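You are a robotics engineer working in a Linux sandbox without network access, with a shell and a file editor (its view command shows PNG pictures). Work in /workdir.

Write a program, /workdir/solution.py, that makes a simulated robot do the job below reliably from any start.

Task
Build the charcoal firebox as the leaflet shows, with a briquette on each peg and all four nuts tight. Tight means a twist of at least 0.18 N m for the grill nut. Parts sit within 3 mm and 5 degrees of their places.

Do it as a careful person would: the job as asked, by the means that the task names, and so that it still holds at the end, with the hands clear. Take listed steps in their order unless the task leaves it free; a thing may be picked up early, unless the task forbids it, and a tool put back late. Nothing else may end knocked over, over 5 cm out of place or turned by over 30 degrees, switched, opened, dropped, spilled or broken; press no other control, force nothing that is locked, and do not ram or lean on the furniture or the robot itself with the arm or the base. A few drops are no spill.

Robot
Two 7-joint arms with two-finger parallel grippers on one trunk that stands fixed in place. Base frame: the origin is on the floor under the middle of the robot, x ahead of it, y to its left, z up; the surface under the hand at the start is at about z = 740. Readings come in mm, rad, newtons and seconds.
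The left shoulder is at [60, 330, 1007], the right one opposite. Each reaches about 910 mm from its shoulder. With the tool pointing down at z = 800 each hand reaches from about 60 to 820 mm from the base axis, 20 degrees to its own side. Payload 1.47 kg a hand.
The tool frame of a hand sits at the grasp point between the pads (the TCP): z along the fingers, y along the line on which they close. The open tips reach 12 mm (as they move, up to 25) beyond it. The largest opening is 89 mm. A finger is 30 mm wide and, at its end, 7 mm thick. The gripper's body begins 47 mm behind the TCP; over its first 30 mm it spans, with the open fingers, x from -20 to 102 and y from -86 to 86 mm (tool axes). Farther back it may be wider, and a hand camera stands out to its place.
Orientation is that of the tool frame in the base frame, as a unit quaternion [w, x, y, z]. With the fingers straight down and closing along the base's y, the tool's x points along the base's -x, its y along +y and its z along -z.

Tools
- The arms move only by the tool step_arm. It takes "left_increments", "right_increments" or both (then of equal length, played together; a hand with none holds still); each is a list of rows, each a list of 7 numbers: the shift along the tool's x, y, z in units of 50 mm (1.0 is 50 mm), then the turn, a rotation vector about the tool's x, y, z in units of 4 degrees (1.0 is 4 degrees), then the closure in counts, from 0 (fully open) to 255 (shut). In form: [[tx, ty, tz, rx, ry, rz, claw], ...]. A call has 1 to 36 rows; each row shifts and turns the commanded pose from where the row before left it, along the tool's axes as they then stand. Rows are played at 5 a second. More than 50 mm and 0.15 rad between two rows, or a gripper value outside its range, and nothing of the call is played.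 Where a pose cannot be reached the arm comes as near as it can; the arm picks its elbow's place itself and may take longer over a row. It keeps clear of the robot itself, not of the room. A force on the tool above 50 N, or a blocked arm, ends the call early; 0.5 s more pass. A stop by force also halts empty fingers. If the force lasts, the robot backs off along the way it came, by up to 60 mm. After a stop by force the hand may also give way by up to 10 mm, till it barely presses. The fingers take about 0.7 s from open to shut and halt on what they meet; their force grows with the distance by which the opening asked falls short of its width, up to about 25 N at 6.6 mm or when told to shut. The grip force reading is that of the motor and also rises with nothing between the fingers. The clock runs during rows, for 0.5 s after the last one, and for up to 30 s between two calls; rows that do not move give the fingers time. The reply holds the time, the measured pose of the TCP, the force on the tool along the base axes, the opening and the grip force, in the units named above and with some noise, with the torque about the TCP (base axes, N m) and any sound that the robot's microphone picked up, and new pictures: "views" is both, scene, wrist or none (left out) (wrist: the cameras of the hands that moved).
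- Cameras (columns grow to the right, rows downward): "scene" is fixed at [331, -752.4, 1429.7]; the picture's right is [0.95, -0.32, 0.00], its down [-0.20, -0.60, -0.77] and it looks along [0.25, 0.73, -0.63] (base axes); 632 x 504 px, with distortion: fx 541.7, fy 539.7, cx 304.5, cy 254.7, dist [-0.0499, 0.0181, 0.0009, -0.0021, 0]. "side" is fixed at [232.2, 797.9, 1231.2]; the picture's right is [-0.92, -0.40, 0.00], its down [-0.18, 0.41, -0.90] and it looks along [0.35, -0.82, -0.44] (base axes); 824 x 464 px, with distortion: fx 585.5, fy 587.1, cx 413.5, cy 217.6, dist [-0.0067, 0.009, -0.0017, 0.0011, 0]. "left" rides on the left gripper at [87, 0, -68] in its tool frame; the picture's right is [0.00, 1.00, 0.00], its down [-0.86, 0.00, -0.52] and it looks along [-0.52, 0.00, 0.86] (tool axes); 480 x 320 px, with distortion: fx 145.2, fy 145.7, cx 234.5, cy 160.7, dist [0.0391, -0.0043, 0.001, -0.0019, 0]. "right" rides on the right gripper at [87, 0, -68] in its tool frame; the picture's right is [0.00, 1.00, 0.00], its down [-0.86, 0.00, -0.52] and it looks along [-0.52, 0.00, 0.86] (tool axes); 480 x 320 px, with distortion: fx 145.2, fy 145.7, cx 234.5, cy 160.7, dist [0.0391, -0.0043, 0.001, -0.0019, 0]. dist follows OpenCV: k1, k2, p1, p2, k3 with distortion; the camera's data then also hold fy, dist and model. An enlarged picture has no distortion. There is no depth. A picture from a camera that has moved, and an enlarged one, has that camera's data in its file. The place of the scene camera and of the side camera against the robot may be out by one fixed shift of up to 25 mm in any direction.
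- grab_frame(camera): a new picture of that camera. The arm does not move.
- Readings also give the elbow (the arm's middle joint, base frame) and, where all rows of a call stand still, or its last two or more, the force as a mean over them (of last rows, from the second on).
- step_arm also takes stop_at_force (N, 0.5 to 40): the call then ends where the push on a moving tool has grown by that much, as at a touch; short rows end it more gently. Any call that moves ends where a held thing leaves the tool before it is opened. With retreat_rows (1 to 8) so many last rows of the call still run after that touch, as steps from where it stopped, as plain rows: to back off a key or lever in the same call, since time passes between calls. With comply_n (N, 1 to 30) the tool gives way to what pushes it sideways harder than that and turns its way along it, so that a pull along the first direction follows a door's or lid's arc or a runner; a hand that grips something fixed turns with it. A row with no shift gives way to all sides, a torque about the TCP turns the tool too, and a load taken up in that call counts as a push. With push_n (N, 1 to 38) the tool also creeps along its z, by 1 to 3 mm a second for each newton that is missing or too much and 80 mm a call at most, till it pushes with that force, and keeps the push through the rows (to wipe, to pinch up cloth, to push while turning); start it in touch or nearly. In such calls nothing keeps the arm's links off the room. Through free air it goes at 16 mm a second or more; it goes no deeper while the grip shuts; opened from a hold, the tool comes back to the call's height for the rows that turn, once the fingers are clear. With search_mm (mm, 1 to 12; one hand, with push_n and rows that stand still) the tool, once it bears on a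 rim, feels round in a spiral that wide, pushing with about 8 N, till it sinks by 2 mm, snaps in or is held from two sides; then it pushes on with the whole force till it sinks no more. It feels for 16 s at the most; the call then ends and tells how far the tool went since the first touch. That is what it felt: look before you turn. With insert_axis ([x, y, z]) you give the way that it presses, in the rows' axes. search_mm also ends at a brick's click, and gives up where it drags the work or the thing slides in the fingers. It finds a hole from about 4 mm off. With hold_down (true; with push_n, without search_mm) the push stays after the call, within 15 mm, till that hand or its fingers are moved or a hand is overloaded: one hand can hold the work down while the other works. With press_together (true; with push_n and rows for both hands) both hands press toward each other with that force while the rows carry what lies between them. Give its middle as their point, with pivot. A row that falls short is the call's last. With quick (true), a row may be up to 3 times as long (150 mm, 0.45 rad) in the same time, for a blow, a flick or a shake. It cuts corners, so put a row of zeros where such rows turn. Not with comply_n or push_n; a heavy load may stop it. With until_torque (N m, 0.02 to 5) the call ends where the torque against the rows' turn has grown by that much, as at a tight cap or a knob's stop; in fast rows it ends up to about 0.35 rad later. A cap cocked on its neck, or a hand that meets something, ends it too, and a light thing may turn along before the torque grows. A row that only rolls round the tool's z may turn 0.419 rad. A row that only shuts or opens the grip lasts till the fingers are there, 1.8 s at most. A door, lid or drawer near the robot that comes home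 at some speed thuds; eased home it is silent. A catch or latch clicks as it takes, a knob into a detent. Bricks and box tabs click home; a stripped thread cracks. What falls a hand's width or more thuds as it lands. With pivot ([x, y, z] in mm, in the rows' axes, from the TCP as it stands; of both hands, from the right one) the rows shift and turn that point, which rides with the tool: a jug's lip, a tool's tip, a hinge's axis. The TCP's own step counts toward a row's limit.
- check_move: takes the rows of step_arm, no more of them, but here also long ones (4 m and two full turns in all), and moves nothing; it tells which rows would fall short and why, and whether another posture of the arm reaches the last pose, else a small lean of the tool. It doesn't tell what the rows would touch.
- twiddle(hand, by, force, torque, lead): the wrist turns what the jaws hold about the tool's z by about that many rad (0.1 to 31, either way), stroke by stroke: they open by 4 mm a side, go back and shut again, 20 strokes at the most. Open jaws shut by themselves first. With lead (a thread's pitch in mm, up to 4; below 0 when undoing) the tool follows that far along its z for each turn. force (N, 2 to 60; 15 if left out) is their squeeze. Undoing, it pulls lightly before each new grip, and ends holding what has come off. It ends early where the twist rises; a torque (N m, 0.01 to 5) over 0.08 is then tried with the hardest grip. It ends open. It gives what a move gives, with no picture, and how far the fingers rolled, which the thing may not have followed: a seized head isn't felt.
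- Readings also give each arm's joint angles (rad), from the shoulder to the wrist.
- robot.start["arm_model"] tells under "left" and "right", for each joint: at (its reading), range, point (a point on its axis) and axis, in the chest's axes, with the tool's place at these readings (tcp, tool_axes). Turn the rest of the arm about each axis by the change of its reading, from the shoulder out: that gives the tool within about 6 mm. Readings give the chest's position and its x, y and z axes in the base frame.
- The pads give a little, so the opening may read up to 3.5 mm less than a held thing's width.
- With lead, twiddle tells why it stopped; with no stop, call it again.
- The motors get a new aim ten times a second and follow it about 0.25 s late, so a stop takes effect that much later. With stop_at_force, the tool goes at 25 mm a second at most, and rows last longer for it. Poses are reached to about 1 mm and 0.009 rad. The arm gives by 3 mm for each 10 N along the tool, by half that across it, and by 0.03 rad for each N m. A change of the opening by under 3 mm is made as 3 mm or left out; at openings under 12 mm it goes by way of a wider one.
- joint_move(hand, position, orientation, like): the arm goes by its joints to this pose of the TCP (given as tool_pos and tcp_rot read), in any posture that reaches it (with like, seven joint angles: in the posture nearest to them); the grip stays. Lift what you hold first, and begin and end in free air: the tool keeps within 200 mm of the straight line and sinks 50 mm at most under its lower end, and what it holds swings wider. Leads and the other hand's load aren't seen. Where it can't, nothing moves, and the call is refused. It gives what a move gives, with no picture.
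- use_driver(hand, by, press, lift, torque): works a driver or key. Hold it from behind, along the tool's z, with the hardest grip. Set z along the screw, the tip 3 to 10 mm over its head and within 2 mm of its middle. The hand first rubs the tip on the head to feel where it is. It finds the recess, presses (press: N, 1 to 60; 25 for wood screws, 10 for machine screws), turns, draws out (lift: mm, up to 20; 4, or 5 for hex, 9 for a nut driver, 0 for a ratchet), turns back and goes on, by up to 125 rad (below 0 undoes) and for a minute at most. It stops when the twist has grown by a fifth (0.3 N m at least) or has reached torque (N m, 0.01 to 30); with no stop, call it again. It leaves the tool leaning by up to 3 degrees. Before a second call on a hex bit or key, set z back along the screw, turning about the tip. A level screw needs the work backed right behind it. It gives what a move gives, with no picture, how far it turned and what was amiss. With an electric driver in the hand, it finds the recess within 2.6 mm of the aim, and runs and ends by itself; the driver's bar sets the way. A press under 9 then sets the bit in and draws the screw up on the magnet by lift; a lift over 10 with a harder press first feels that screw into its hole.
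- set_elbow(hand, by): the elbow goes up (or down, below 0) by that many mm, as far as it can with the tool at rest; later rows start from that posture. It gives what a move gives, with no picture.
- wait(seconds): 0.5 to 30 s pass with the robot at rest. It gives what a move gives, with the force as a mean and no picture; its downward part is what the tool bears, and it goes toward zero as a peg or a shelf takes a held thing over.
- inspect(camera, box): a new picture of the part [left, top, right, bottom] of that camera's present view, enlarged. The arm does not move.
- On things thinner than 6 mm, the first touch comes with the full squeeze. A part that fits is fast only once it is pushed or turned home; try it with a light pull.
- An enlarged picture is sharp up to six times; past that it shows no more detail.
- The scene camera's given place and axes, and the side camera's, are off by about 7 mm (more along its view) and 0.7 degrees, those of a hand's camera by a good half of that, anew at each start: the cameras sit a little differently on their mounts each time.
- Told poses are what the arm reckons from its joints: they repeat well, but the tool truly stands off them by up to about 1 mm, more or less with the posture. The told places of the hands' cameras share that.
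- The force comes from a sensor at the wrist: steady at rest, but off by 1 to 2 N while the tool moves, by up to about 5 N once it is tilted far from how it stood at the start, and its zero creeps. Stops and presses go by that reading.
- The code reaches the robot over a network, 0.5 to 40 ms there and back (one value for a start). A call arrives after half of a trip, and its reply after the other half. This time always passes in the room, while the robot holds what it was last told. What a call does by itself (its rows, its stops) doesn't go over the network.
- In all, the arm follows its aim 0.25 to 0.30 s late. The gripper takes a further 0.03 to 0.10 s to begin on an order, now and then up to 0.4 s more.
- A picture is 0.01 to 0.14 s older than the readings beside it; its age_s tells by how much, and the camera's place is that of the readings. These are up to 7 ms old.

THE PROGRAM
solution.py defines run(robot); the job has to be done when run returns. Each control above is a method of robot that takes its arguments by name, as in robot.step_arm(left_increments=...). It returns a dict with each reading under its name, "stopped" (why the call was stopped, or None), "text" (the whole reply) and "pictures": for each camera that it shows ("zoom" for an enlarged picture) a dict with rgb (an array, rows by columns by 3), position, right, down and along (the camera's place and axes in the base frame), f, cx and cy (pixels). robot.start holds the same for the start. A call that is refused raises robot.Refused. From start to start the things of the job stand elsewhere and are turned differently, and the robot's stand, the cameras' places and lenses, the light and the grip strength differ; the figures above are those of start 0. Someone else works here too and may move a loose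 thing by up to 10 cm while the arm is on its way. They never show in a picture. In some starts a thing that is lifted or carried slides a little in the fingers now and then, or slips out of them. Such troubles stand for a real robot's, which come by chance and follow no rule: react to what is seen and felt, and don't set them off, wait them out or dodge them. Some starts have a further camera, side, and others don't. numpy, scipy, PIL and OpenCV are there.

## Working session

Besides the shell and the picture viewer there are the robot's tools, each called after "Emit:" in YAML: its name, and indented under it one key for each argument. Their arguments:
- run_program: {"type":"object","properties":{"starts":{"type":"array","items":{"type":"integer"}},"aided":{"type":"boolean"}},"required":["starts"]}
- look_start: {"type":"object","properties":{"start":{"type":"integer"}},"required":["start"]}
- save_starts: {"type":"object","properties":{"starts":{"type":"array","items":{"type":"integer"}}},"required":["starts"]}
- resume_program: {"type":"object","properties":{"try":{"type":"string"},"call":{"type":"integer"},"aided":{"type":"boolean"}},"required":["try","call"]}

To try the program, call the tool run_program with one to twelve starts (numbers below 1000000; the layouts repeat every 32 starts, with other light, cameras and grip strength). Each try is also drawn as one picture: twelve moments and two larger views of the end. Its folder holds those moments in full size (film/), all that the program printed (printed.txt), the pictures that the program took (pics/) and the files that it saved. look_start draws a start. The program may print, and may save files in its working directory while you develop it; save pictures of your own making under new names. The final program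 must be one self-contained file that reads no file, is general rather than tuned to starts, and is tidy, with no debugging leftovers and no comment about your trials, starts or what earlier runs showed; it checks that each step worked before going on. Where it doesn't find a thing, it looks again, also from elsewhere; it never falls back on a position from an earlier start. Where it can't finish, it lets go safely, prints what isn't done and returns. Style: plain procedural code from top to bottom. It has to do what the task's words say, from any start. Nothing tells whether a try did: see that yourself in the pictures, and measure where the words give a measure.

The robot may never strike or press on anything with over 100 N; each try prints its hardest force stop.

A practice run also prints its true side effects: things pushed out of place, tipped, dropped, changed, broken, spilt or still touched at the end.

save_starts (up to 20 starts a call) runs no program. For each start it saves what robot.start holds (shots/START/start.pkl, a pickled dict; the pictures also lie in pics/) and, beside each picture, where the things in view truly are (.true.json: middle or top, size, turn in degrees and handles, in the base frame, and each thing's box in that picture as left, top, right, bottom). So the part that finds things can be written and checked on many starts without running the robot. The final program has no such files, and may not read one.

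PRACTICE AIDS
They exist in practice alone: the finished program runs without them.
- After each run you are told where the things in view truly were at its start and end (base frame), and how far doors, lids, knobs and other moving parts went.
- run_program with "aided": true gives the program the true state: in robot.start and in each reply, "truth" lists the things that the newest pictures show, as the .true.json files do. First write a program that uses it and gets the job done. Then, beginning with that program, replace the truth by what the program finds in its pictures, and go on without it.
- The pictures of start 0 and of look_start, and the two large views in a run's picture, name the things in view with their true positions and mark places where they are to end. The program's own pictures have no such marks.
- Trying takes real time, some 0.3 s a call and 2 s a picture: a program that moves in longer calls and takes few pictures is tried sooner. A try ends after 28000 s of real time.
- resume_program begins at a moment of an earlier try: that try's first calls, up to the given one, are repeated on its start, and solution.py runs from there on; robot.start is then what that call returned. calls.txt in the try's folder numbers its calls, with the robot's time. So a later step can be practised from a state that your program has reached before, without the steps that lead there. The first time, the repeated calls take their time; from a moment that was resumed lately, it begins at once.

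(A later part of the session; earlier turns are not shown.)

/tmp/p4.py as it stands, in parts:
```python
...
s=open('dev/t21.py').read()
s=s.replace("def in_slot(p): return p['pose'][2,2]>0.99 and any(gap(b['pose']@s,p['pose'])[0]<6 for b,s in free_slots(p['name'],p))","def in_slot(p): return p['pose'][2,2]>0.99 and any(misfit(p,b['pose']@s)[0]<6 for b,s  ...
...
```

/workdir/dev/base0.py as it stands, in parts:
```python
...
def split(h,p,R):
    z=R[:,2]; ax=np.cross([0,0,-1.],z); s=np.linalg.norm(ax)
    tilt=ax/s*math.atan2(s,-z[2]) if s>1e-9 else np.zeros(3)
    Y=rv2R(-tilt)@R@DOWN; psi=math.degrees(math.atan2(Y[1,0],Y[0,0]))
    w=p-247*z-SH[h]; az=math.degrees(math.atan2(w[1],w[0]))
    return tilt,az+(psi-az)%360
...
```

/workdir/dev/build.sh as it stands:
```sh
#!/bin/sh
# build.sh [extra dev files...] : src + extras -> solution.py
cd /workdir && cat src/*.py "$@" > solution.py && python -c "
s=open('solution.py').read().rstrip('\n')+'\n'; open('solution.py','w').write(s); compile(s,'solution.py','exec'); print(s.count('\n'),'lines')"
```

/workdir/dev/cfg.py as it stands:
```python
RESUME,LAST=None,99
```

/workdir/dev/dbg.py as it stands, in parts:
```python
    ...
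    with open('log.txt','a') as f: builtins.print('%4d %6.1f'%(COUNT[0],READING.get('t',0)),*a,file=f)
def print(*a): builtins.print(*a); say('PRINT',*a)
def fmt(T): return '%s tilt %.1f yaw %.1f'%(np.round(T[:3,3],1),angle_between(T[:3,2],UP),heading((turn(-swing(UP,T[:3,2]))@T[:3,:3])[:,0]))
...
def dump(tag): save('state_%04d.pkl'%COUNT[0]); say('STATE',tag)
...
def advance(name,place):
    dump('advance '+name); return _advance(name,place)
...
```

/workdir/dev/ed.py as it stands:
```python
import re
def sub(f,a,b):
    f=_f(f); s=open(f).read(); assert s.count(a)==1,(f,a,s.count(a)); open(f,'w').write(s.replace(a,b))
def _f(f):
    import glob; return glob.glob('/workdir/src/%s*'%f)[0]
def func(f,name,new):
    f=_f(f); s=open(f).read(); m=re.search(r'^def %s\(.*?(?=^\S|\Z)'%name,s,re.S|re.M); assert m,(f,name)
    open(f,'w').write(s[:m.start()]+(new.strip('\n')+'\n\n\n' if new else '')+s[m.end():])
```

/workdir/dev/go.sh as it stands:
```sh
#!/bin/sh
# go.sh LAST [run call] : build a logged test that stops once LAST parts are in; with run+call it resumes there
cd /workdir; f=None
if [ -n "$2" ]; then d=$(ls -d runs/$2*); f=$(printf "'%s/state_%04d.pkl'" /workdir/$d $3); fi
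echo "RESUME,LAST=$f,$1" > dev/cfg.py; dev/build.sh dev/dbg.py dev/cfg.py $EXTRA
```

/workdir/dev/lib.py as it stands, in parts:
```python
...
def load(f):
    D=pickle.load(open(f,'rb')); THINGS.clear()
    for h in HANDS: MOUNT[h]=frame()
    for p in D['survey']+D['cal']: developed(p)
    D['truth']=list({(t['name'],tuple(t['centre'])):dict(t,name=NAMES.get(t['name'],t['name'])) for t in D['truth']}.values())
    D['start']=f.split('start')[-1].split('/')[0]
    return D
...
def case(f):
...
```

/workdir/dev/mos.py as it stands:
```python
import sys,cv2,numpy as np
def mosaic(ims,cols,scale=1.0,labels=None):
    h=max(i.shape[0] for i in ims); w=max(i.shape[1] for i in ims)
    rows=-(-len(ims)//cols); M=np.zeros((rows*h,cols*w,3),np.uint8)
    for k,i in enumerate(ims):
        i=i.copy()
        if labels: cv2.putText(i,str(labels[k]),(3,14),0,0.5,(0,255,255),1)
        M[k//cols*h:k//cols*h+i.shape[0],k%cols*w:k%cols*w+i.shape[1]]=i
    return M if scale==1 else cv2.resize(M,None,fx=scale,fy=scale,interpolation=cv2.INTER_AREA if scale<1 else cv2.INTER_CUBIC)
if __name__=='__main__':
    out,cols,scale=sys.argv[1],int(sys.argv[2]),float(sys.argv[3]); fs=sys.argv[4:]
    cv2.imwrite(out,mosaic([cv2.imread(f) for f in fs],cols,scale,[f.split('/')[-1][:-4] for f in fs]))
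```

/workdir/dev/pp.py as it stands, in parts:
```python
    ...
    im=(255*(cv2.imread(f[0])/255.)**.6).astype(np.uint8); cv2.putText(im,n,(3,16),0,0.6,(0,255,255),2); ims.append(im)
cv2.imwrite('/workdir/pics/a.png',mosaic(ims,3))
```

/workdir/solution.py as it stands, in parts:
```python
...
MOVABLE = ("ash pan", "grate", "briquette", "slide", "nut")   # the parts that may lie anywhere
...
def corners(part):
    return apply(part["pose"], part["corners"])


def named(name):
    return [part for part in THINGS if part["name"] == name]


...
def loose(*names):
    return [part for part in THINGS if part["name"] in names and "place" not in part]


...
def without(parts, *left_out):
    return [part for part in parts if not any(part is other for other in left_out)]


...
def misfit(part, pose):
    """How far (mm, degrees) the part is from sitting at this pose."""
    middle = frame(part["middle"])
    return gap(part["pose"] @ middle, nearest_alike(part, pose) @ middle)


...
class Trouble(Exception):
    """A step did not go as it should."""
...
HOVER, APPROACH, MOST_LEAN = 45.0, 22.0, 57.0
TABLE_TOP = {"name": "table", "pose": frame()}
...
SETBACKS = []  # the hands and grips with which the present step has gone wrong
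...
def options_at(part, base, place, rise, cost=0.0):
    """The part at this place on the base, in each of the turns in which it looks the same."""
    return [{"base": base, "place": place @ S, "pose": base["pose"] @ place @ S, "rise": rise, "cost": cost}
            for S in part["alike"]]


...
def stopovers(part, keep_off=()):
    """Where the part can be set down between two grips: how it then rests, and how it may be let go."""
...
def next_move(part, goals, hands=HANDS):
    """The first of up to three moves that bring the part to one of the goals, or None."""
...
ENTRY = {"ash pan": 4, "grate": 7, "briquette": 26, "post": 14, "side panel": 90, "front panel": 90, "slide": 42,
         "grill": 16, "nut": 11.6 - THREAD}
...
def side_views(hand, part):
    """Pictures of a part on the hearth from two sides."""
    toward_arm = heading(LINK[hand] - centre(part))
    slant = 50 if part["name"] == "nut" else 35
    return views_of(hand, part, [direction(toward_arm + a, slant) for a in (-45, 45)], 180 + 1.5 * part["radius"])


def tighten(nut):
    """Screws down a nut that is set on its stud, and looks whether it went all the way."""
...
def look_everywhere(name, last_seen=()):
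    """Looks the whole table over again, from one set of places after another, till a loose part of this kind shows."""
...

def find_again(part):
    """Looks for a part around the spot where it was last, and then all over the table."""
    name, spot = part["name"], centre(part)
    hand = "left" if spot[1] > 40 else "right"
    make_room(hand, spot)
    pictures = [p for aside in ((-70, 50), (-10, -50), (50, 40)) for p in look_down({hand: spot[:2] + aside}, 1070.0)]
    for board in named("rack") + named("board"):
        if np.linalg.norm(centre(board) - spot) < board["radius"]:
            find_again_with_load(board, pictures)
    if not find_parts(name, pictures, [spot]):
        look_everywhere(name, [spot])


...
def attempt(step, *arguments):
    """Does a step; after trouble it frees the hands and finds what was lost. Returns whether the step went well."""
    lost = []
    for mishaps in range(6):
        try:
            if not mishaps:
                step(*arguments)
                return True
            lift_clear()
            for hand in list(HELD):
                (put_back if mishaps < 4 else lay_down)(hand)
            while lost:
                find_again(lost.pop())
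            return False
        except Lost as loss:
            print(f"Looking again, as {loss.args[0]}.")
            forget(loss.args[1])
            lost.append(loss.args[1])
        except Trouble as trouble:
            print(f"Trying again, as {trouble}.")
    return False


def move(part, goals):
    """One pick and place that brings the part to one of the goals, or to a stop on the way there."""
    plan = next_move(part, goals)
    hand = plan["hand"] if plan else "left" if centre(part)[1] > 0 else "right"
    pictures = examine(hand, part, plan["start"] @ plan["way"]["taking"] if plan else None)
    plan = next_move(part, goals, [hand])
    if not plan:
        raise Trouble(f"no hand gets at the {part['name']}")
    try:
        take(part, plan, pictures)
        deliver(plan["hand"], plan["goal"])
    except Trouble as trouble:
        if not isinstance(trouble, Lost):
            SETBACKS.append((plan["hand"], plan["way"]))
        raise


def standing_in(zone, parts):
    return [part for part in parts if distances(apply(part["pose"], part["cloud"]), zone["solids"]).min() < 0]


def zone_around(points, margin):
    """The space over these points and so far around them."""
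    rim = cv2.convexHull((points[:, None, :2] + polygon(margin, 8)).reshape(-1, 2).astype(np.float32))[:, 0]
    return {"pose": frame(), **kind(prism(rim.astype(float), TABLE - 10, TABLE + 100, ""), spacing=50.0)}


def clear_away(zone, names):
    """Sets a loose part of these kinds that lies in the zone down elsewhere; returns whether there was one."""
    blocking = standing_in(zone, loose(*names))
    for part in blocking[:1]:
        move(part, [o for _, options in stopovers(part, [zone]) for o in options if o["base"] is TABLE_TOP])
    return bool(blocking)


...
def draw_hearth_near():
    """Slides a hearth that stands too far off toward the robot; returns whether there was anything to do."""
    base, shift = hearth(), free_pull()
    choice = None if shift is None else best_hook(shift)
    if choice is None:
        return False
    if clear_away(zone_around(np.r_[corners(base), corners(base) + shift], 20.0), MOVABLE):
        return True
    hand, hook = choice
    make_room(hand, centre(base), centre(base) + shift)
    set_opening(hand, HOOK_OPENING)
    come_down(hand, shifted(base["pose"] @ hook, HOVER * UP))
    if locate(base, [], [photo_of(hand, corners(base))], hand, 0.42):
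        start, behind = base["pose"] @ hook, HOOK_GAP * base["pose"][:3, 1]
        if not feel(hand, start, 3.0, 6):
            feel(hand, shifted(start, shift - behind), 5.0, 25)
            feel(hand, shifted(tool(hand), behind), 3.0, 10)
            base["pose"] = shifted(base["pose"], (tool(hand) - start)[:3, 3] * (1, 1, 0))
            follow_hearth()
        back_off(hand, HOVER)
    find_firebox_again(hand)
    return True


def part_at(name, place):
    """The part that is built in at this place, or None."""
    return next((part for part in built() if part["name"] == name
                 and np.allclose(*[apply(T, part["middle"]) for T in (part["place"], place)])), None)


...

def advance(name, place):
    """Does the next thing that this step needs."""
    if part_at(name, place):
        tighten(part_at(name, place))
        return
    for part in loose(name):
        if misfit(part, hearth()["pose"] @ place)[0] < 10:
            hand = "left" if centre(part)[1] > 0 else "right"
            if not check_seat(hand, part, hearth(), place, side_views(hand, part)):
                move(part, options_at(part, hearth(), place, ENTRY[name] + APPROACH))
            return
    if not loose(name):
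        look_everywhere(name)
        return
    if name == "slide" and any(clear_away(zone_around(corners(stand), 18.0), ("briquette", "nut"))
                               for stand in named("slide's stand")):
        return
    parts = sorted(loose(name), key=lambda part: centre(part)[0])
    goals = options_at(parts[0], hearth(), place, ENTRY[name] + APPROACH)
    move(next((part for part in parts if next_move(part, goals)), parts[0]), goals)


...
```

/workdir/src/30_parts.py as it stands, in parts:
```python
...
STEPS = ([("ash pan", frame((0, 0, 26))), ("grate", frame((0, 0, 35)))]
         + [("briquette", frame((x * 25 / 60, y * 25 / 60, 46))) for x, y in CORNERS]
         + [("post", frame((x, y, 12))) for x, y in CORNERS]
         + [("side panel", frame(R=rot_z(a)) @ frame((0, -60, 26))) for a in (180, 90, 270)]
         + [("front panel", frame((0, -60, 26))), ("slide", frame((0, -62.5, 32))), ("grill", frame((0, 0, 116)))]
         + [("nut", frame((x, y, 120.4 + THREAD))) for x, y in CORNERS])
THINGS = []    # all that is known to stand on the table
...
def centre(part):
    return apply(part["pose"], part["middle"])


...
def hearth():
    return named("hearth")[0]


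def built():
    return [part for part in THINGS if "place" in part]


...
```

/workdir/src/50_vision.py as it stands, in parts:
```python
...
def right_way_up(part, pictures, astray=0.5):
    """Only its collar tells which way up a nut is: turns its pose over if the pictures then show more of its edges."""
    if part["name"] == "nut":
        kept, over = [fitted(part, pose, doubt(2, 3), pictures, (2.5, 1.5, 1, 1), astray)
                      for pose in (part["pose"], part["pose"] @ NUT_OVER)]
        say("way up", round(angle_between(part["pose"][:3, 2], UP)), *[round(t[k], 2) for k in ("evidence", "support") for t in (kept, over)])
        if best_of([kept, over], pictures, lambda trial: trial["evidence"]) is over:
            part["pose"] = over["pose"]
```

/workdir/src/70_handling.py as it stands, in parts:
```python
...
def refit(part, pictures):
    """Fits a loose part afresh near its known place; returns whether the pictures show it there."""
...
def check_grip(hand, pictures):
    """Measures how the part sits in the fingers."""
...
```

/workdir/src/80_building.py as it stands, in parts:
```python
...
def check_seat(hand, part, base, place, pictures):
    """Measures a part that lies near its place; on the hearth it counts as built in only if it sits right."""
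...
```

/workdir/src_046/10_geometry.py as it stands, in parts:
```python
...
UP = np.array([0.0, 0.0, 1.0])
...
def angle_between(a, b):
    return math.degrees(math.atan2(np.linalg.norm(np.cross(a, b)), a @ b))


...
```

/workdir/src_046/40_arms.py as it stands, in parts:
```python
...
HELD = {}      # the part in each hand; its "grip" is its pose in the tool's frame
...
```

```bash
cd /workdir && cat dev/t_way.py dev/t_refit.py; grep -n "nut" runs/045_start132/log.txt | cut -c1-170 | tail -42
```

```text
from synth import *
import lib,synth as sy
def say(*a): pass
lib.say=say
FLIP=frame((0,0,18),rot_y(180))
def worths(part,pics): 
    out=[]
    for p in pics:
        e=visible_edges(part,p,blockers_of(part,p)); w=edge_worths(part,p,e); out.append(np.c_[w,np.hypot(e[:,0],e[:,1])<10, e[:,2]<4.5])
    return np.concatenate(out)
def rep(part,pics,astray=.5):
    r=[];T=[]
    for S in (np.eye(4),FLIP):
        t=max((fitted(part,shifted(part['pose']@S,dz*part['pose'][:3,2]),doubt(3,5),pics,(2.5,1.5,1,1),astray) for dz in (0,)),key=lambda t:t['support'])
        best_of([t],pics); keep=list(THINGS); THINGS[:]=without(THINGS,part); w=worths(t,pics); c=w[(w[:,1]>0)&(w[:,2]>0),0]; T+=[overlay(p,[t]) for p in pics]; THINGS[:]=keep
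        r.append('tilt %3.0f sup %.2f ev %5.1f collar n%3d m%.2f ev %5.1f'%(angle_between(t['pose'][:3,2],UP),t['support'],np.sum(w[:,0]-.25),len(c),c.mean() if len(c) else 0,np.sum(c-.25)))
    return ' | '.join(r),T
def hit(p,z):
    C=camera(p); d=C[:3,:3]@vec((240-p['cx'])/p['f'],(160-p['cy'])/p['f'],1); return C[:3,3]+d*(z-C[2,3])/d[2]
if __name__=='__main__':
  ims=[]
  for run,st,z,ex,last,gl in (('046_start149',914,749,(985,987),991,998),('046_start153',881,757,(949,953),None,None),('046_start153',881,757,(990,992),998,1006),('046_start151',839,872,(950,953),958,965),('046_start151',839,872,(935,937),941,None),('046_start151',839,875,(987,989),993,1000),('046_start151',839,875,(981,984),None,None),('046_start149',914,749,(961,963),967,974),('046_start153',881,749,(892,894),898,906)):
    case('%s/state_%04d.pkl'%(run,st)); P=[pic(run,n,'left') for n in ex]; spot=np.mean([hit(p,z) for p in P],0)
    part=thing('nut',frame(spot-(0,0,7))); t=find_at('nut',spot,P,15); part['pose']=t['pose']; THINGS.append(part)
    s,T=rep(part,P); print(run[-3:],ex,'examine',s); ims+=T[:1]+T[2:3]
    if last:
        L=pic(run,last,'left',38); s,T=rep(part,[L],.1); print('       last       ',s); ims+=T
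        s,T=rep(part,P+[L],[1,1,.1]); print('       all        ',s)
    if gl:
        G=pic(run,gl,'left',25.5); R=L['tool'][:3,:3].T@part['pose'][:3,:3]; body=G['tool']@frame((0,0,tip_reach(25.5)-5))
        part['pose']=frame(body[:3,3]-body[:3,:3]@R@vec(0,0,9),body[:3,:3]@R)
        part['pose']=best_poses(part,[part['pose']],grid(1,5,0,5)@body[:3,:3].T,[G],1.)[0]
        s,T=rep(part,[G],.05); print('       glance     ',s); ims+=T
  show([cv2.resize(i[40:280,120:360],None,fx=.75,fy=.75,interpolation=cv2.INTER_AREA) for i in ims],8)
from lib import *
import re, multiprocessing as mp
def say(*a): pass
import lib; lib.say=say
def one(f):
    part,pics=case(f)
    if 'panel' not in part['name']: return None
    n=int(f.split('case_')[1][:4])
    old=[l for l in open(f.rsplit('/',1)[0]+'/log.txt') if l.startswith('%4d '%n) and 'refit' in l]
    p0=part['pose'].copy(); ok=refit(part,pics)
    t_old=float(re.search(r'tilt ([\d.]+)',old[0]).group(1)) if old else -1
    t=angle_between(part['pose'][:3,2],UP)
    return f.split('/')[-2],n,part['name'],ok,t_old,round(t,1),np.round(part['pose'][:3,3]-p0[:3,3],1)
fs=sorted(glob.glob('/workdir/runs/04[25]_*/case_*_refit.pkl'))
with mp.Pool(2) as P: R=[r for r in P.map(one,fs) if r]
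print(len(R))
for r in R:
    if abs(r[4]-r[5])>0.3 or r[5]>3.5 or not r[3]: print(r)
979: 703 1243.7 there nut 0.55 0.19
980: 703 1243.7 seat nut 0.55 1.4 0.5
981: 703 1243.7 STATE advance nut
983: 708 1251.8 refine nut [(0.61, 0.0), (0.61, 0.0)]
994: 720 1437.9 refine nut [(0.17, 0.0), (0.62, 5.5)]
996: 720 1437.9 refine nut [(0.61, 0.0), (0.62, 0.1)]
998: 720 1437.9 nut True 0.61 [-0.8 -0.7  1.8]
999: 720 1437.9 STEP 18 nut
1000: 720 1437.9 STATE advance nut
1001: 724 1446.9 there nut 0.57 0.42
1002: 724 1446.9 refit nut [0.57, 0.56, 0.57, 0.56, 0.57] [-1.4 -0.3  0.3] [498.9 189.6 748. ] tilt 0.3 yaw -1.2
1003: 724 1446.9 plan nut left 0.2 37.5 [498.7 189.7 776.8] tilt 0.3 yaw 163.8 hearth [470.2 -85.2 895.4] tilt 0.1 yaw 130.8
1005: 728 1452.5 refine nut [(0.61, 0.0), (0.61, 0.0)]
1013: 735 1460.8 refine nut [(0.63, 0.0), (0.62, 1.8), (0.62, 1.1), (0.54, 4.9)]
1019: 741 1470.7 refine nut [(0.65, 0.0), (0.65, 0.0), (0.65, 0.6), (0.63, 0.7)]
1023: 741 1470.7 refine nut [(0.65, 0.0), (0.64, 1.4), (0.64, 1.5), (0.64, 0.6)]
1041: 752 1484.3 refine nut [(0.55, 0.0), (0.54, 0.4)]
1043: 752 1484.3 there nut 0.54 0.12
1044: 752 1484.3 seat nut 0.54 1.8 0.5
1045: 752 1484.3 STATE advance nut
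1047: 757 1494.3 refine nut [(0.59, 0.0), (0.58, 1.3)]
1058: 770 1679.1 refine nut [(0.17, 0.0), (0.64, 5.2)]
1060: 770 1679.1 refine nut [(0.63, 0.0), (0.63, 0.1)]
1062: 770 1679.1 nut True 0.63 [ 0.3 -1.5  1.3]
1063: 770 1679.1 STEP 19 nut
1064: 770 1679.1 STATE advance nut
1065: 774 1689.0 there nut 0.59 0.42
1066: 774 1689.0 refit nut [0.59, 0.59, 0.59, 0.59, 0.59] [-0.3 -0.5 -0.7] [602.9 379.1 739.3] tilt 1.2 yaw 0.0
1067: 774 1689.0 plan nut left 3.3 37.5 [602.3 379.  768.1] tilt 1.2 yaw -165.0 hearth [478.8  34.5 895.7] tilt 0.3 yaw 146.5
1069: 778 1694.6 refine nut [(0.61, 0.0), (0.61, 0.3)]
1077: 785 1703.1 refine nut [(0.68, 0.0), (0.68, 0.7), (0.68, 0.0), (0.61, 2.4)]
1081: 790 1711.2 refine nut [(0.63, 0.0), (0.63, 0.9), (0.62, 1.7), (0.58, 2.4)]
1085: 790 1711.2 refine nut [(0.63, 0.0), (0.63, 0.4), (0.63, 0.7), (0.63, 0.2)]
1095: 796 1718.5 refine nut [(0.57, 0.0), (0.57, 0.0)]
1097: 796 1718.5 there nut 0.57 0.17
1098: 796 1718.5 seat nut 0.57 0.9 0.7
1099: 796 1718.5 STATE advance nut
1103: 802 1727.9 refine nut [(0.59, 0.0), (0.59, 0.4)]
1116: 817 1912.3 refine nut [(0.21, 0.0), (0.67, 5.6)]
1118: 817 1912.3 refine nut [(0.66, 0.0), (0.66, 0.1)]
1120: 817 1912.3 nut True 0.66 [-0.4  0.5  1. ]
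1121: 819 1920.7 PRINT The firebox is built and its four nuts are tight.
```

```bash
cd /workdir && cat > dev/t_flip.py <<'E'
from lib import *
import lib, multiprocessing as mp, sys
LOG=[]
def say(*a):
    if a[0]=='way up': LOG.append(a[1:])
def show(*a): pass
lib.say=say; lib.show=show
lib.check_load=lambda hand: None
def one(f):
    if int(f.split('case_')[1][:4])<560: return None
    a=case(f); LOG.clear(); k=f.split('_',3)[-1][:-4]; t=time.time()
    tag=f.split('/')[-2]+' '+f.split('/')[-1]
    if f.endswith('refit.pkl'):
        part,pics=a
        if part['name']!='nut': return None
        p0=part['pose'].copy(); ok=refit(part,pics); k='refit'
    elif f.endswith('check_grip.pkl'):
        hand,pics=a
        if HELD[hand]['name']!='nut': return None
        part=HELD[hand]; p0=part['pose'].copy(); check_grip(hand,pics); ok=True; k='grip%d'%len(pics)
    else:
        base,parts,pics,hand=a[:4]
        if len(parts)!=1 or parts[0]['name']!='nut' or 'place' in parts[0] or HELD: return None
        part=parts[0]; p0=part['pose'].copy()
        if base['name']!='hearth': return None
        ok=check_seat(hand,part,hearth(),STEPS[len(built())][1],pics); k='seat'
    return k,tag,ok,angle_between(p0[:3,2],UP),angle_between(part['pose'][:3,2],UP),LOG[-1] if LOG else None,time.time()-t
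if __name__=='__main__':
    fs=sorted(sum([glob.glob('/workdir/runs/%s/case_*_%s.pkl'%(sys.argv[1],k)) for k in sys.argv[2].split(',')],[]))
    with mp.Pool(2) as P: R=[r for r in P.map(one,fs,4) if r]
    pickle.dump(R,open('/workdir/pics/flip.pkl','wb'))
    for k in sorted({r[0] for r in R}):
        S=[r for r in R if r[0]==k]; d=np.array([r[5][1]-r[5][2] for r in S if r[5]])
        print(k,len(S),'evidence kept-over pct',np.percentile(d,(0,2,10,50,100)),'time %.1f'%np.mean([r[6] for r in S]), 'support',np.percentile([r[5][3] for r in S if r[5]],(0,2,10,50)))
        for r in S:
            if not r[2] or r[4]>9 or r[5] and r[5][1]-r[5][2]<1: print('   ',r[1],r[2],'%.0f -> %.0f'%r[3:5],r[5])
E
cd dev && time python t_flip.py '04[25]_*' refit,check_grip,locate 2>&1 | tail -50
```

```text
grip1 98 evidence kept-over pct [-1.27  9.48 11.33 14.04 21.07] time 0.6 support [0.46 0.55 0.6  0.65]
    042_start121 case_0753_check_grip.pkl True 13 -> 14 (14, np.float64(32.68), np.float64(16.72), np.float64(0.67), np.float64(0.42))
    042_start122 case_0785_check_grip.pkl True 49 -> 49 (49, np.float64(24.18), np.float64(10.25), np.float64(0.56), np.float64(0.37))
    042_start123 case_0780_check_grip.pkl True 13 -> 13 (13, np.float64(28.78), np.float64(14.57), np.float64(0.62), np.float64(0.41))
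    042_start125 case_0729_check_grip.pkl True 14 -> 14 (14, np.float64(32.9), np.float64(18.08), np.float64(0.62), np.float64(0.42))
    042_start126 case_0804_check_grip.pkl True 33 -> 34 (34, np.float64(31.68), np.float64(11.4), np.float64(0.6), np.float64(0.39))
    042_start127 case_0885_check_grip.pkl True 37 -> 37 (37, np.float64(27.18), np.float64(6.11), np.float64(0.57), np.float64(0.35))
    042_start130 case_0919_check_grip.pkl True 90 -> 90 (90, np.float64(17.11), np.float64(1.67), np.float64(0.55), np.float64(0.31))
    042_start131 case_0927_check_grip.pkl True 14 -> 14 (14, np.float64(32.37), np.float64(19.14), np.float64(0.66), np.float64(0.44))
    045_start137 case_0749_check_grip.pkl True 90 -> 92 (90, np.float64(21.82), np.float64(23.09), np.float64(0.61), np.float64(0.53))
    045_start138 case_0771_check_grip.pkl True 90 -> 90 (90, np.float64(17.17), np.float64(0.61), np.float64(0.54), np.float64(0.31))
    045_start143 case_0823_check_grip.pkl True 13 -> 14 (14, np.float64(33.22), np.float64(18.26), np.float64(0.63), np.float64(0.42))
grip2 98 evidence kept-over pct [10.27 10.7  11.61 15.86 26.01] time 0.8 support [0.45 0.55 0.59 0.65]
refit 100 evidence kept-over pct [22.87 32.93 35.79 38.44 42.42] time 1.4 support [0.49 0.54 0.56 0.6 ]
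    042_start121 case_0742_refit.pkl True 17 -> 14 (14, np.float64(58.72), np.float64(17.63), np.float64(0.6), np.float64(0.36))
    042_start122 case_0774_refit.pkl True 46 -> 49 (49, np.float64(52.7), np.float64(11.6), np.float64(0.55), np.float64(0.34))
    042_start123 case_0767_refit.pkl True 12 -> 12 (12, np.float64(68.02), np.float64(25.63), np.float64(0.64), np.float64(0.39))
    042_start125 case_0718_refit.pkl True 16 -> 14 (14, np.float64(53.08), np.float64(13.29), np.float64(0.57), np.float64(0.35))
    042_start126 case_0793_refit.pkl True 34 -> 33 (33, np.float64(64.22), np.float64(23.39), np.float64(0.61), np.float64(0.38))
    042_start127 case_0872_refit.pkl True 40 -> 37 (37, np.float64(70.68), np.float64(31.72), np.float64(0.66), np.float64(0.41))
    042_start130 case_0907_refit.pkl True 90 -> 90 (90, np.float64(73.0), np.float64(37.17), np.float64(0.6), np.float64(0.45))
    042_start131 case_0916_refit.pkl True 0 -> 13 (13, np.float64(58.62), np.float64(25.62), np.float64(0.6), np.float64(0.39))
    045_start137 case_0738_refit.pkl True 91 -> 91 (91, np.float64(65.75), np.float64(42.88), np.float64(0.6), np.float64(0.46))
    045_start138 case_0760_refit.pkl True 97 -> 90 (90, np.float64(47.55), np.float64(7.8), np.float64(0.49), np.float64(0.33))
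    045_start143 case_0812_refit.pkl True 13 -> 13 (13, np.float64(57.59), np.float64(20.89), np.float64(0.59), np.float64(0.37))
seat 96 evidence kept-over pct [28.54 30.64 32.68 36.5  42.1 ] time 2.4 support [0.55 0.55 0.58 0.62]
real	4m16.496s
user	8m14.624s
sys	0m10.576s
```

```bash
cd /workdir && python - <<'E'
import sys; sys.path.insert(0,'dev')
from ed import *
sub('50','''lambda trial: trial["evidence"]) is over:''','''lambda trial: trial["evidence"] + 4 * (trial is kept)) is over:''')
E
cd dev && python t_way2.py 2>&1 | cut -c1-230; cat > t_slide155.py <<'E'
from t_way import *
import lib
lib.say=lambda *a: print('    ',*a) if a[0] in ('find','refit') else None
case('046_start155/state_0784.pkl')
print([(t['name'],np.round(centre(t)).astype(int).tolist()) for t in THINGS if 'place' not in t])
for n in (844,847,849,851,853):
    p=json.load(open('/workdir/runs/046_start155/pics/%03d_zoom.json'%n)); print(n,np.round(p['position']),np.round(p['along'],2))
E
python t_slide155.py; grep -n "inspect" ../runs/046_start155/calls.txt | sed -n '1,400p' | tail -60 | head -30 | cut -c1-120
```

```text
       way up 2 52.42 77.38 0.56 0.56
149 (985, 987) True [381.8 292.5 754.5] tilt 179.0 yaw -29.0 0.56 0.9s
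     plan ('left', 139, '[390.8 292.8 770.3] tilt 44.0 yaw -178.7', 'table', '[398.    0.  764.8] tilt 90.0 yaw -90.0', '[382.4   0.  774.1] tilt 45.0 yaw 180.0') 4.5s
       way up 180 61.96 40.45 0.51 0.5
153 (949, 953) True [577.2 422.6 761.9] tilt 180.0 yaw -156.0 0.47 5.2s
     plan ('left', 140, '[567.9 422.6 777.5] tilt 45.0 yaw -179.7', 'table', '[360.   -7.  764.8] tilt 90.0 yaw -0.0', '[360.  -22.6 774.1] tilt 45.0 yaw 90.0') 4.3s
       way up 0 46.34 60.03 0.53 0.5
153 (990, 992) True [577.3 422.9 762.2] tilt 178.9 yaw -81.4 0.5 5.2s
     plan ('left', 140, '[583.4 429.5 777.9] tilt 44.1 yaw -133.8', 'table', '[360.    7.  764.8] tilt 90.0 yaw 180.0', '[360.   22.6 774.1] tilt 45.0 yaw 90.0') 4.2s
       way up 116 96.03 66.01 0.65 0.62
151 (950, 953) True [496.7  34.9 875.5] tilt 116.3 yaw 39.3 0.65 5.3s
     plan ('left', 103, '[511.8  24.5 891.8] tilt 27.2 yaw 138.2', 'table', '[390.    7.  752.8] tilt 90.0 yaw 180.0', '[390.   -2.  775.7] tilt 0.0 yaw 90.0') 3.8s
       way up 114 47.39 26.67 0.47 0.43
151 (935, 937) True [492.   35.1 875.2] tilt 114.5 yaw 44.5 0.46 5.3s
     plan ('left', 96, '[505.   23.2 892.2] tilt 24.5 yaw 136.1', 'table', '[390.    7.  752.8] tilt 90.0 yaw 180.0', '[390.   -2.  775.7] tilt 0.0 yaw 90.0') 3.7s
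       way up 11 27.37 8.09 0.44 0.33
151 (987, 989) True [482.2  45.2 864.6] tilt 10.7 yaw 3.5 0.44 5.1s
     plan ('right', 2, '[483.2  39.9 893. ] tilt 10.7 yaw -146.5', 'hearth', '[487.3  44.7 866.4] tilt 0.0 yaw -46.0', '[487.3  44.7 895.3] tilt 0.0 yaw -136.0') 0.0s
       way up 180 105.75 70.47 0.66 0.65
151 (981, 984) True [486.6  45.  882.2] tilt 180.0 yaw -128.3 0.5 1.0s
     plan ('left', 115, '[472.8  53.5 889.4] tilt 45.0 yaw 148.4', 'table', '[390.   -7.  757.8] tilt 90.0 yaw -0.0', '[390.  -14.2 774. ] tilt 45.0 yaw 90.0') 4.2s
       way up 2 63.67 24.3 0.62 0.38
149 (961, 963) True [499.8 423.4 738.8] tilt 2.2 yaw 3.8 0.62 1.0s
     plan ('left', 4, '[498.6 423.1 770.6] tilt 2.2 yaw -161.2', 'hearth', '[461.1  93.2 866.4] tilt 0.0 yaw -122.0', '[461.1  93.2 898.3] tilt 0.0 yaw 148.0') 0.1s
       way up 1 62.71 22.44 0.62 0.38
153 (892, 894) True [543.5 512.4 739.9] tilt 0.8 yaw -2.3 0.62 1.0s
     plan ('left', 1, '[543.1 512.3 768.8] tilt 0.8 yaw -152.3', 'hearth', '[466.1 100.4 866.4] tilt 0.0 yaw -114.0', '[466.1 100.4 895.3] tilt 0.0 yaw 156.0') 0.0s
[('leaflet', [930, -42, 870]), ('cloth', [599, 530, 778]), ('hearth', [533, -46, 755]), ('rack', [634, 211, 752]), ("slide's stand", [577, 255, 756]), ('grill', [671, -251, 762]), ('board', [613, -303, 750]), ('nut', [376, 91, 747]), ('nut', [424, 315, 747]), ('nut', [475, 333, 749]), ('nut', [546, 255, 755])]
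844 [ 428.  109. 1069.] [-0.26  0.01 -0.97]
847 [ 488.   10. 1070.] [-0.26 -0.   -0.97]
849 [ 548.  100. 1068.] [-0.26 -0.   -0.96]
851 [322. 153. 907.] [ 0.19 -0.8  -0.57]
853 [ 482. -148.  953.] [-0.56  0.59 -0.58]
746:746 1162.2 s inspect
751:751 1173.8 s inspect
752:752 1173.9 s inspect
764:764 1189.0 s inspect
765:765 1189.0 s inspect
768:768 1197.4 s inspect
770:770 1203.5 s inspect
775:775 1210.1 s inspect
782:782 1219.0 s inspect
786:786 1229.6 s inspect
789:789 1232.2 s inspect
791:791 1233.7 s inspect
793:793 1241.5 s inspect
795:795 1245.4 s inspect
800:800 1264.6 s inspect
802:802 1268.9 s inspect
807:807 1284.6 s inspect
808:808 1284.7 s inspect
810:810 1287.5 s inspect
811:811 1287.5 s inspect
813:813 1289.8 s inspect
814:814 1289.9 s inspect
816:816 1292.9 s inspect
817:817 1293.0 s inspect
819:819 1312.7 s inspect
821:821 1315.9 s inspect
824:824 1326.8 s inspect
826:826 1330.0 s inspect
828:828 1339.7 s inspect
830:830 1343.0 s inspect
```

```bash
cd /workdir && python - <<'E'
import sys; sys.path.insert(0,'dev')
from ed import *
sub('85','''    """One pick and place that brings the part to one of the goals, or to a stop on the way there."""''',
 '''    """One pick and place toward one of the goals; returns whether a hand gets at the part."""''')
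sub('85','''    if not plan:
        raise Trouble(f"no hand gets at the {part['name']}")
''','''    if not plan:
        return False
''')
sub('85','''            SETBACKS.append((plan["hand"], plan["way"]))
        raise
''','''            SETBACKS.append((plan["hand"], plan["way"]))
        raise
    return True
''')
func('85','clear_away','''def clear_away(zone, parts):
    """Sets one of these parts that lies in the zone down elsewhere; returns whether there was one to move."""
    return any(move(part, [o for _, options in stopovers(part, [zone]) for o in options if o["base"] is TABLE_TOP])
               for part in standing_in(zone, parts))
''')
sub('85','''corners(base) + shift], 20.0), MOVABLE):''','''corners(base) + shift], 20.0), loose(*MOVABLE)):''')
func('85','advance','''def advance(name, place):
    """Does the next thing that this step needs."""
    if part_at(name, place):
        tighten(part_at(name, place))
        return
    if not loose(name):
        look_everywhere(name)
        return
    parts = sorted(loose(name), key=lambda part: centre(part)[0])
    goals = options_at(parts[0], hearth(), place, ENTRY[name] + APPROACH)
    part = next((part for part in parts if misfit(part, hearth()["pose"] @ place)[0] < 10), None)
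    if part and check_seat(nearer_hand(part), part, hearth(), place, side_views(nearer_hand(part), part)):
        return
    if name == "slide" and any(clear_away(zone_around(corners(stand), 18.0), loose("briquette", "nut"))
                               for stand in named("slide's stand")):
        return
    part = part or next((part for part in parts if next_move(part, goals)), parts[0])
    if not move(part, goals) and not clear_away(zone_around(corners(part), 30.0), without(loose(*MOVABLE), part)):
        raise Trouble(f"no hand gets at the {name}")
''')
sub('85','''    hand = plan["hand"] if plan else "left" if centre(part)[1] > 0 else "right"
''','''    hand = plan["hand"] if plan else nearer_hand(part)
''')
sub('85','''    name, spot = part["name"], centre(part)
    hand = "left" if spot[1] > 40 else "right"
''','''    name, spot, hand = part["name"], centre(part), nearer_hand(part)
''')
sub('85','''def find_again(part):''','''def nearer_hand(part):
    return "left" if centre(part)[1] > 20 else "right"


def find_again(part):''')
sub('85','''        except Trouble as trouble:
            print(f"Trying again''','''        except (Trouble, ValueError) as trouble:
            print(f"Trying again''')
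s=open('dev/dbg.py').read()
s=s.replace("def print(*a): builtins.print(*a); say('PRINT',*a)","import sys\ndef print(*a):\n    builtins.print(*a); say('PRINT',*a)\n    if sys.exc_info()[0] and not issubclass(sys.exc_info()[0],Trouble): say(traceback.format_exc())")
open('dev/dbg.py','w').write(s)
E
dev/go.sh 99 046_start149 914; python -c "import ast;ast.parse(open('solution.py').read())"; tail -3 solution.py
```

```text
2470 lines
    except Exception:
        say(traceback.format_exc()); keep('crash'); builtins.print(traceback.format_exc()[-300:])
RESUME,LAST='/workdir/runs/046_start149/state_0914.pkl',99
```

```bash
cd /workdir && for x in 149:914 151:839 153:881 155:784; do s=${x%:*}; c=${x#*:}; sed -n "$((c-1)),$((c+1))p" runs/046_start$s/calls.txt | tr '\n' '|'; echo; done; cat dev/build.sh
```

```text
913 1730.2 s step_arm|914 1731.7 s wait|915 1733.4 s step_arm|
838 1860.8 s inspect|839 1864.7 s step_arm|840 1868.0 s step_arm|
880 1841.0 s step_arm|881 1841.0 s inspect|882 1847.7 s step_arm|
783 1223.8 s step_arm|784 1225.3 s wait|785 1229.5 s step_arm|
#!/bin/sh
# build.sh [extra dev files...] : src + extras -> solution.py
cd /workdir && cat src/*.py "$@" > solution.py && python -c "
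s=open('solution.py').read().rstrip('\n')+'\n'; open('solution.py','w').write(s); compile(s,'solution.py','exec'); print(s.count('\n'),'lines')"
```

```bash
cd /workdir && cat > dev/multi.py <<'E'

_STATES={1731.7:'046_start149/state_0914',1864.7:'046_start151/state_0839',1841.0:'046_start153/state_0881',1225.3:'046_start155/state_0784'}
_run2=run
def run(robot):
    global RESUME
    RESUME='/workdir/runs/%s.pkl'%_STATES[min(_STATES,key=lambda t:abs(t-robot.start['t']))]
    _run2(robot)
E
EXTRA=dev/multi.py dev/go.sh 99
```

```text
2477 lines
```

Emit:
resume_program:
  try: "046_start149"
  call: 914

```text
start 149: the program ran to its end; ended at 2331 s after 172 calls; force stops 0; side effects: none; picture: runs/047_start149/film.png
truly, at the start (base frame, mm): cast iron hearth middle [673.0, 109.0, 755.0], turned 164.0 degrees; corner post middle [640.0, 249.0, 810.0], turned -89.0 degrees; corner post middle [702.0, 250.0, 810.0], turned -89.0 degrees; corner post middle [764.0, 251.0, 810.0], turned -89.0 degrees; corner post middle [826.0, 253.0, 810.0], turned -89.0 degrees; side panel middle [729.0, 401.0, 792.0], turned -89.0 degrees; side panel middle [777.0, 402.0, 792.0], turned -89.0 degrees; side panel middle [825.0, 403.0, 792.0], turned -89.0 degrees; front panel middle [679.0, 400.0, 792.0], turned -89.0 degrees; draft slide middle [610.0, 423.0, 757.0], turned -66.0 degrees; ash pan middle [587.0, -55.0, 756.0], turned -90.0 degrees; fire grate middle [562.0, -170.0, 766.0], turned -20.0 degrees; hex briquette middle [538.0, -323.0, 760.0], turned -175.0 degrees; hex briquette middle [624.0, -273.0, 768.0], turned -148.0 degrees; hex briquette middle [721.0, -251.0, 768.0], turned 32.0 degrees; hex briquette middle [857.0,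 -246.0, 764.0], turned -138.0 degrees
truly, at the end (base frame, mm): cast iron hearth middle [536.0, 133.0, 755.0], turned 163.0 degrees; corner post middle [576.0, 58.0, 812.0], turned -110.0 degrees; corner post middle [611.0, 173.0, 812.0], turned -111.0 degrees; corner post middle [461.0, 93.0, 812.0], turned -111.0 degrees; corner post middle [496.0, 208.0, 812.0], turned -111.0 degrees; side panel middle [593.0, 115.0, 810.0], turned 73.0 degrees; side panel middle [519.0, 76.0, 810.0], turned 164.0 degrees; side panel middle [553.0, 190.0, 810.0], turned 164.0 degrees; front panel middle [476.0, 151.0, 810.0], turned -106.0 degrees; draft slide middle [468.0, 154.0, 797.0], turned -106.0 degrees; ash pan middle [536.0, 133.0, 774.0], turned -107.0 degrees; fire grate middle [535.0, 134.0, 793.0], turned -17.0 degrees; hex briquette middle [553.0, 102.0, 806.0], turned -107.0 degrees; hex briquette middle [567.0, 151.0, 806.0], turned -107.0 degrees; hex briquette middle [505.0, 117.0, 806.0], turned 13.0 degrees; hex briquette middle [520.0, 166.0, 806.0], turned -170.0 degrees
Looking again, as the nut is not where it was.
Looking again, as the nut slipped out of the fingers.
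The firebox is built and its four nuts are tight.
```

```bash
cd /workdir && cat dev/lg.sh; grep -v -E "adjust|feel|refine|there|peck|TEXT|twiddle" runs/047_start149/log.txt | cut -c1-210 | head -70
```

```text
#!/bin/sh
# lg.sh RUN_START [from] [to] [exclude]  (RUN_START like 030_start97 or 030*97)
grep -v "adjust\|feel .* None\|refine\|STATE\|THINGS${4:+\\|$4}" /workdir/runs/$1*/log.txt | awk -v a=${2:-0} -v b=${3:-99999} '!($1+0>0) || ($1>=a && $1<=b)' | sed 's/stopped in row.*tool got/STOP/; s/array//g; s/np.float64//g; s/  */ /g' | cut -c1-${W:-190} | head -${N:-60}
 914 1731.7 STEP 18 nut
 914 1731.7 STATE advance nut
 926 1741.3 look everywhere nut
 926 1741.3 firebox 0.59 [535.6 132.5 740. ] tilt 0.1 yaw -106.6 [0.6 0.4]
 926 1741.3 board rack 0.71 [1.9 0.4]
 926 1741.3 board board 0.59 [0.1 0. ]
 926 1741.3 find nut 0.69 0.94 [382.7 293.2 739.8] tilt 0.0 yaw 0.5
 926 1741.3 find nut 0.7 0.94 [566.6 505.6 740. ] tilt 0.0 yaw 2.4
 926 1741.3 near slide 0.24 [632.2 399.5 747.6] tilt 2.0 yaw -88.6
 926 1741.3 near slide 0.26 [632.  399.6 747.9] tilt 2.2 yaw 91.4
 926 1741.3 STATE advance nut
 930 1761.0 way up 1 53.74 74.95 0.57 0.55
 930 1761.0 refit nut [0.57, 0.57, 0.57, 0.52, 0.57] [-0.4 -0.6  0.6] [382.2 292.7 754.4] tilt 178.7 yaw -46.2
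 930 1761.0 plan nut left 139.4 37.5 [391.  291.2 770.2] tilt 43.7 yaw 170.3 table [382.4   0.  774.1] tilt 45.0 yaw 180.0
 934 1771.4 last look 0.64 [0.9 1.2]
 938 1776.9 shut 25.3 25.5
 941 1780.0 way up 180 48.49 28.21 0.7 0.57
 941 1780.0 grip [0.4 0.3 0.2] [ 0.2 -0.3 -0.2] 0.7
 944 1786.1 way up 90 41.21 25.7 0.66 0.54
 944 1786.1 grip [-0.1 -0.2 -0.8] [ 0.1  0.2 -0.1] 0.66
 949 1793.3 STATE advance nut
 953 1799.9 way up 68 -10.89 -32.28 0.25 0.15
 953 1799.9 refit nut [0.1, 0.09, 0.07, 0.07, 0.18, 0.25, 0.23, 0.24, 0.2, 0.23, 0.22, 0.22, 0.22] [-14.2   6.9 -10.5] [396.1  10.7 750.1] tilt 67.6 yaw -51.2
 953 1799.9 PRINT Looking again, as the nut is not where it was.
 957 1812.1 elbow right [0.387, -0.284, 0.735, 2.274, -0.075, 0.955, 1.155]
 961 1814.8 look around nut [405.16  -0.07 763.26]
 961 1814.8 find nut 0.77 0.97 [384.    2.4 740.4] tilt 2.4 yaw 0.1
 961 1814.8 STATE advance nut
 965 1820.3 way up 0 62.62 22.12 0.62 0.38
 965 1820.3 refit nut [0.62, 0.59, 0.62, 0.59, 0.62] [ 0.2 -0.4 -0.4] [384.4   2.1 740. ] tilt 0.0 yaw 3.9
 965 1820.3 plan nut right 0.9 37.5 [384.4   2.1 768.9] tilt 0.0 yaw -161.1 hearth [460.9  92.  895.2] tilt 0.1 yaw -136.6
 968 1826.3 reposture right [-0.127, -0.644, -0.391, 2.44, -0.243, 1.316, -0.384]
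 971 1831.3 last look 0.65 [0.2 0.1]
 975 1836.9 shut 25.9 25.5
 978 1840.0 way up 0 39.33 23.02 0.69 0.46
 978 1840.0 grip [ 0.9  0.4 -0.1] [ 0.1 -0.2  0. ] 0.69
 978 1840.0 room 9.3 127
 983 1846.4 way up 0 55.45 32.14 0.67 0.45
 983 1846.4 grip [-0.  -0.   0.2] [-0.   0.1  0. ] 0.67
 983 1846.4 build [1.2  0.46] 0.58 [0.56, 0.67] [-0.1 -0.3 -0.2] [array([ 0.7, -0. ,  0.2])]
 983 1846.4 room 9.4 128
 990 1856.4 short 0.5
 994 1858.9 build [0.42 0.41] 0.57 [0.62] [-0.  -0.  -0.4] []
 994 1858.9 way up 0 57.92 21.47 0.63 0.38
 994 1858.9 seat nut 0.62 0.9 1.0
 994 1858.9 STATE advance nut
 999 1865.6 last look 0.59 [0.2 0. ]
1011 2049.8 build [0.91 0.32] 0.54 [0.63] [0. 0. 0.] [array([-0.9,  0.1, -5.5])]
1011 2049.8 nut True 0.63 [-0.9  0.1  0.5]
1011 2049.8 STEP 19 nut
1011 2049.8 STATE advance nut
1015 2059.3 way up 1 63.28 25.57 0.62 0.39
1015 2059.3 refit nut [0.62, 0.62, 0.62, 0.62, 0.62] [ 0.6 -1.2  0.2] [567.2 504.3 740.3] tilt 0.5 yaw 1.4
1015 2059.3 plan nut left 15.3 37.5 [567.  504.5 772.1] tilt 0.5 yaw -88.6 hearth [494.1 207.3 899.6] tilt 0.3 yaw 163.7
1019 2065.0 last look 0.6 [0.5 0.4]
1023 2070.8 shut 25.9 25.5
1026 2073.9 way up 0 35.84 21.87 0.65 0.45
1026 2073.9 grip [-0.   0.2 -0.4] [ 0.2  0.1 -0.1] 0.65
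1026 2073.9 room 9.6 248
1028 2080.5 STOPPED step_arm stopped in row 8 (left hand): the held thing left the tool; the commanded pose is now the measured one
1029 2082.0 PRINT Looking again, as the nut slipped out of the fingers.
1035 2087.2 look around nut [537.93 386.85 875.72]
1035 2087.2 board rack 0.7 [0.5 0. ]
1035 2087.2 find nut 0.73 0.93 [547.  422.7 747.6] tilt 0.0 yaw 1.3
1035 2087.2 STATE advance nut
1039 2092.9 way up 0 61.14 23.48 0.61 0.38
1039 2092.9 refit nut [0.6, 0.6, 0.6, 0.6, 0.62] [ 0.3 -0.5 -0.1] [547.3 422.2 747.5] tilt 0.2 yaw -4.8
1039 2092.9 plan nut left 0.1 37.5 [547.2 422.2 776.3] tilt 0.2 yaw -169.8 hearth [494.1 207.3 896.6] tilt 0.3 yaw 163.7
1043 2098.8 last look 0.65 [0.6 0.2]
1048 2104.9 shut 25.6 25.5
```

View /workdir/runs/047_start149/film.png

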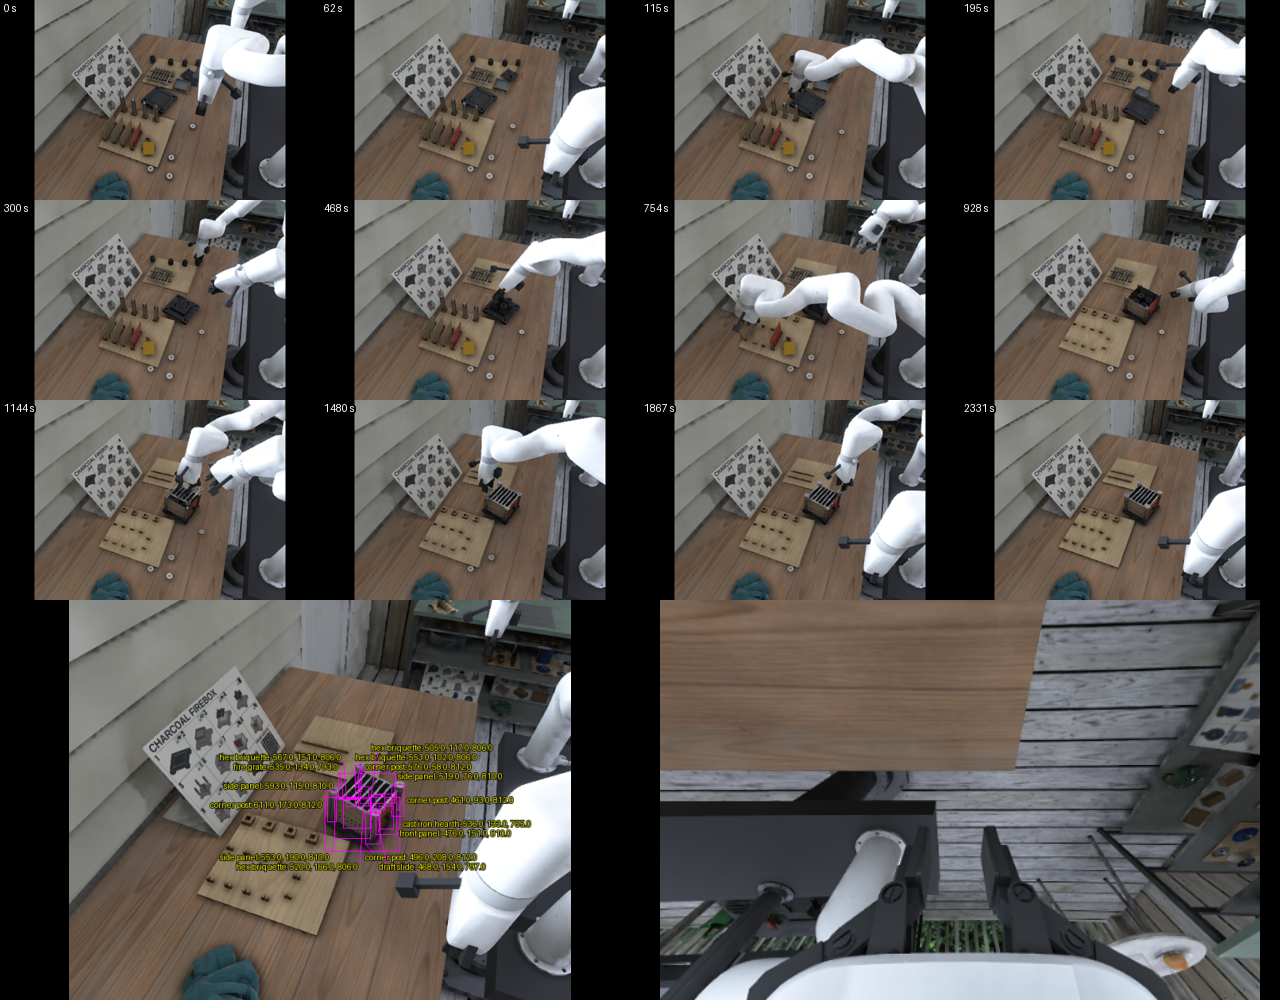

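```bash
cd /workdir && python - <<'E'
import cv2,glob,numpy as np,sys
sys.path.insert(0,'dev')
from mos import mosaic
fs=[glob.glob('runs/047_start149/v%s_*.jpg'%n)[0] for n in ('0930','0944','0953','0965','0994','1011')]
ims=[]
for f in fs:
    im=cv2.imread(f)
    for k in range(im.shape[1]//480):
        t=im[:,480*k:480*k+480].copy(); cv2.putText(t,f.split('/')[-1],(3,14),0,.5,(0,255,255),1); ims.append(cv2.resize(t,None,fx=.65,fy=.65,interpolation=cv2.INTER_AREA))
cv2.imwrite('pics/a.png',mosaic(ims,4))
E
```

```text
(no output)
```

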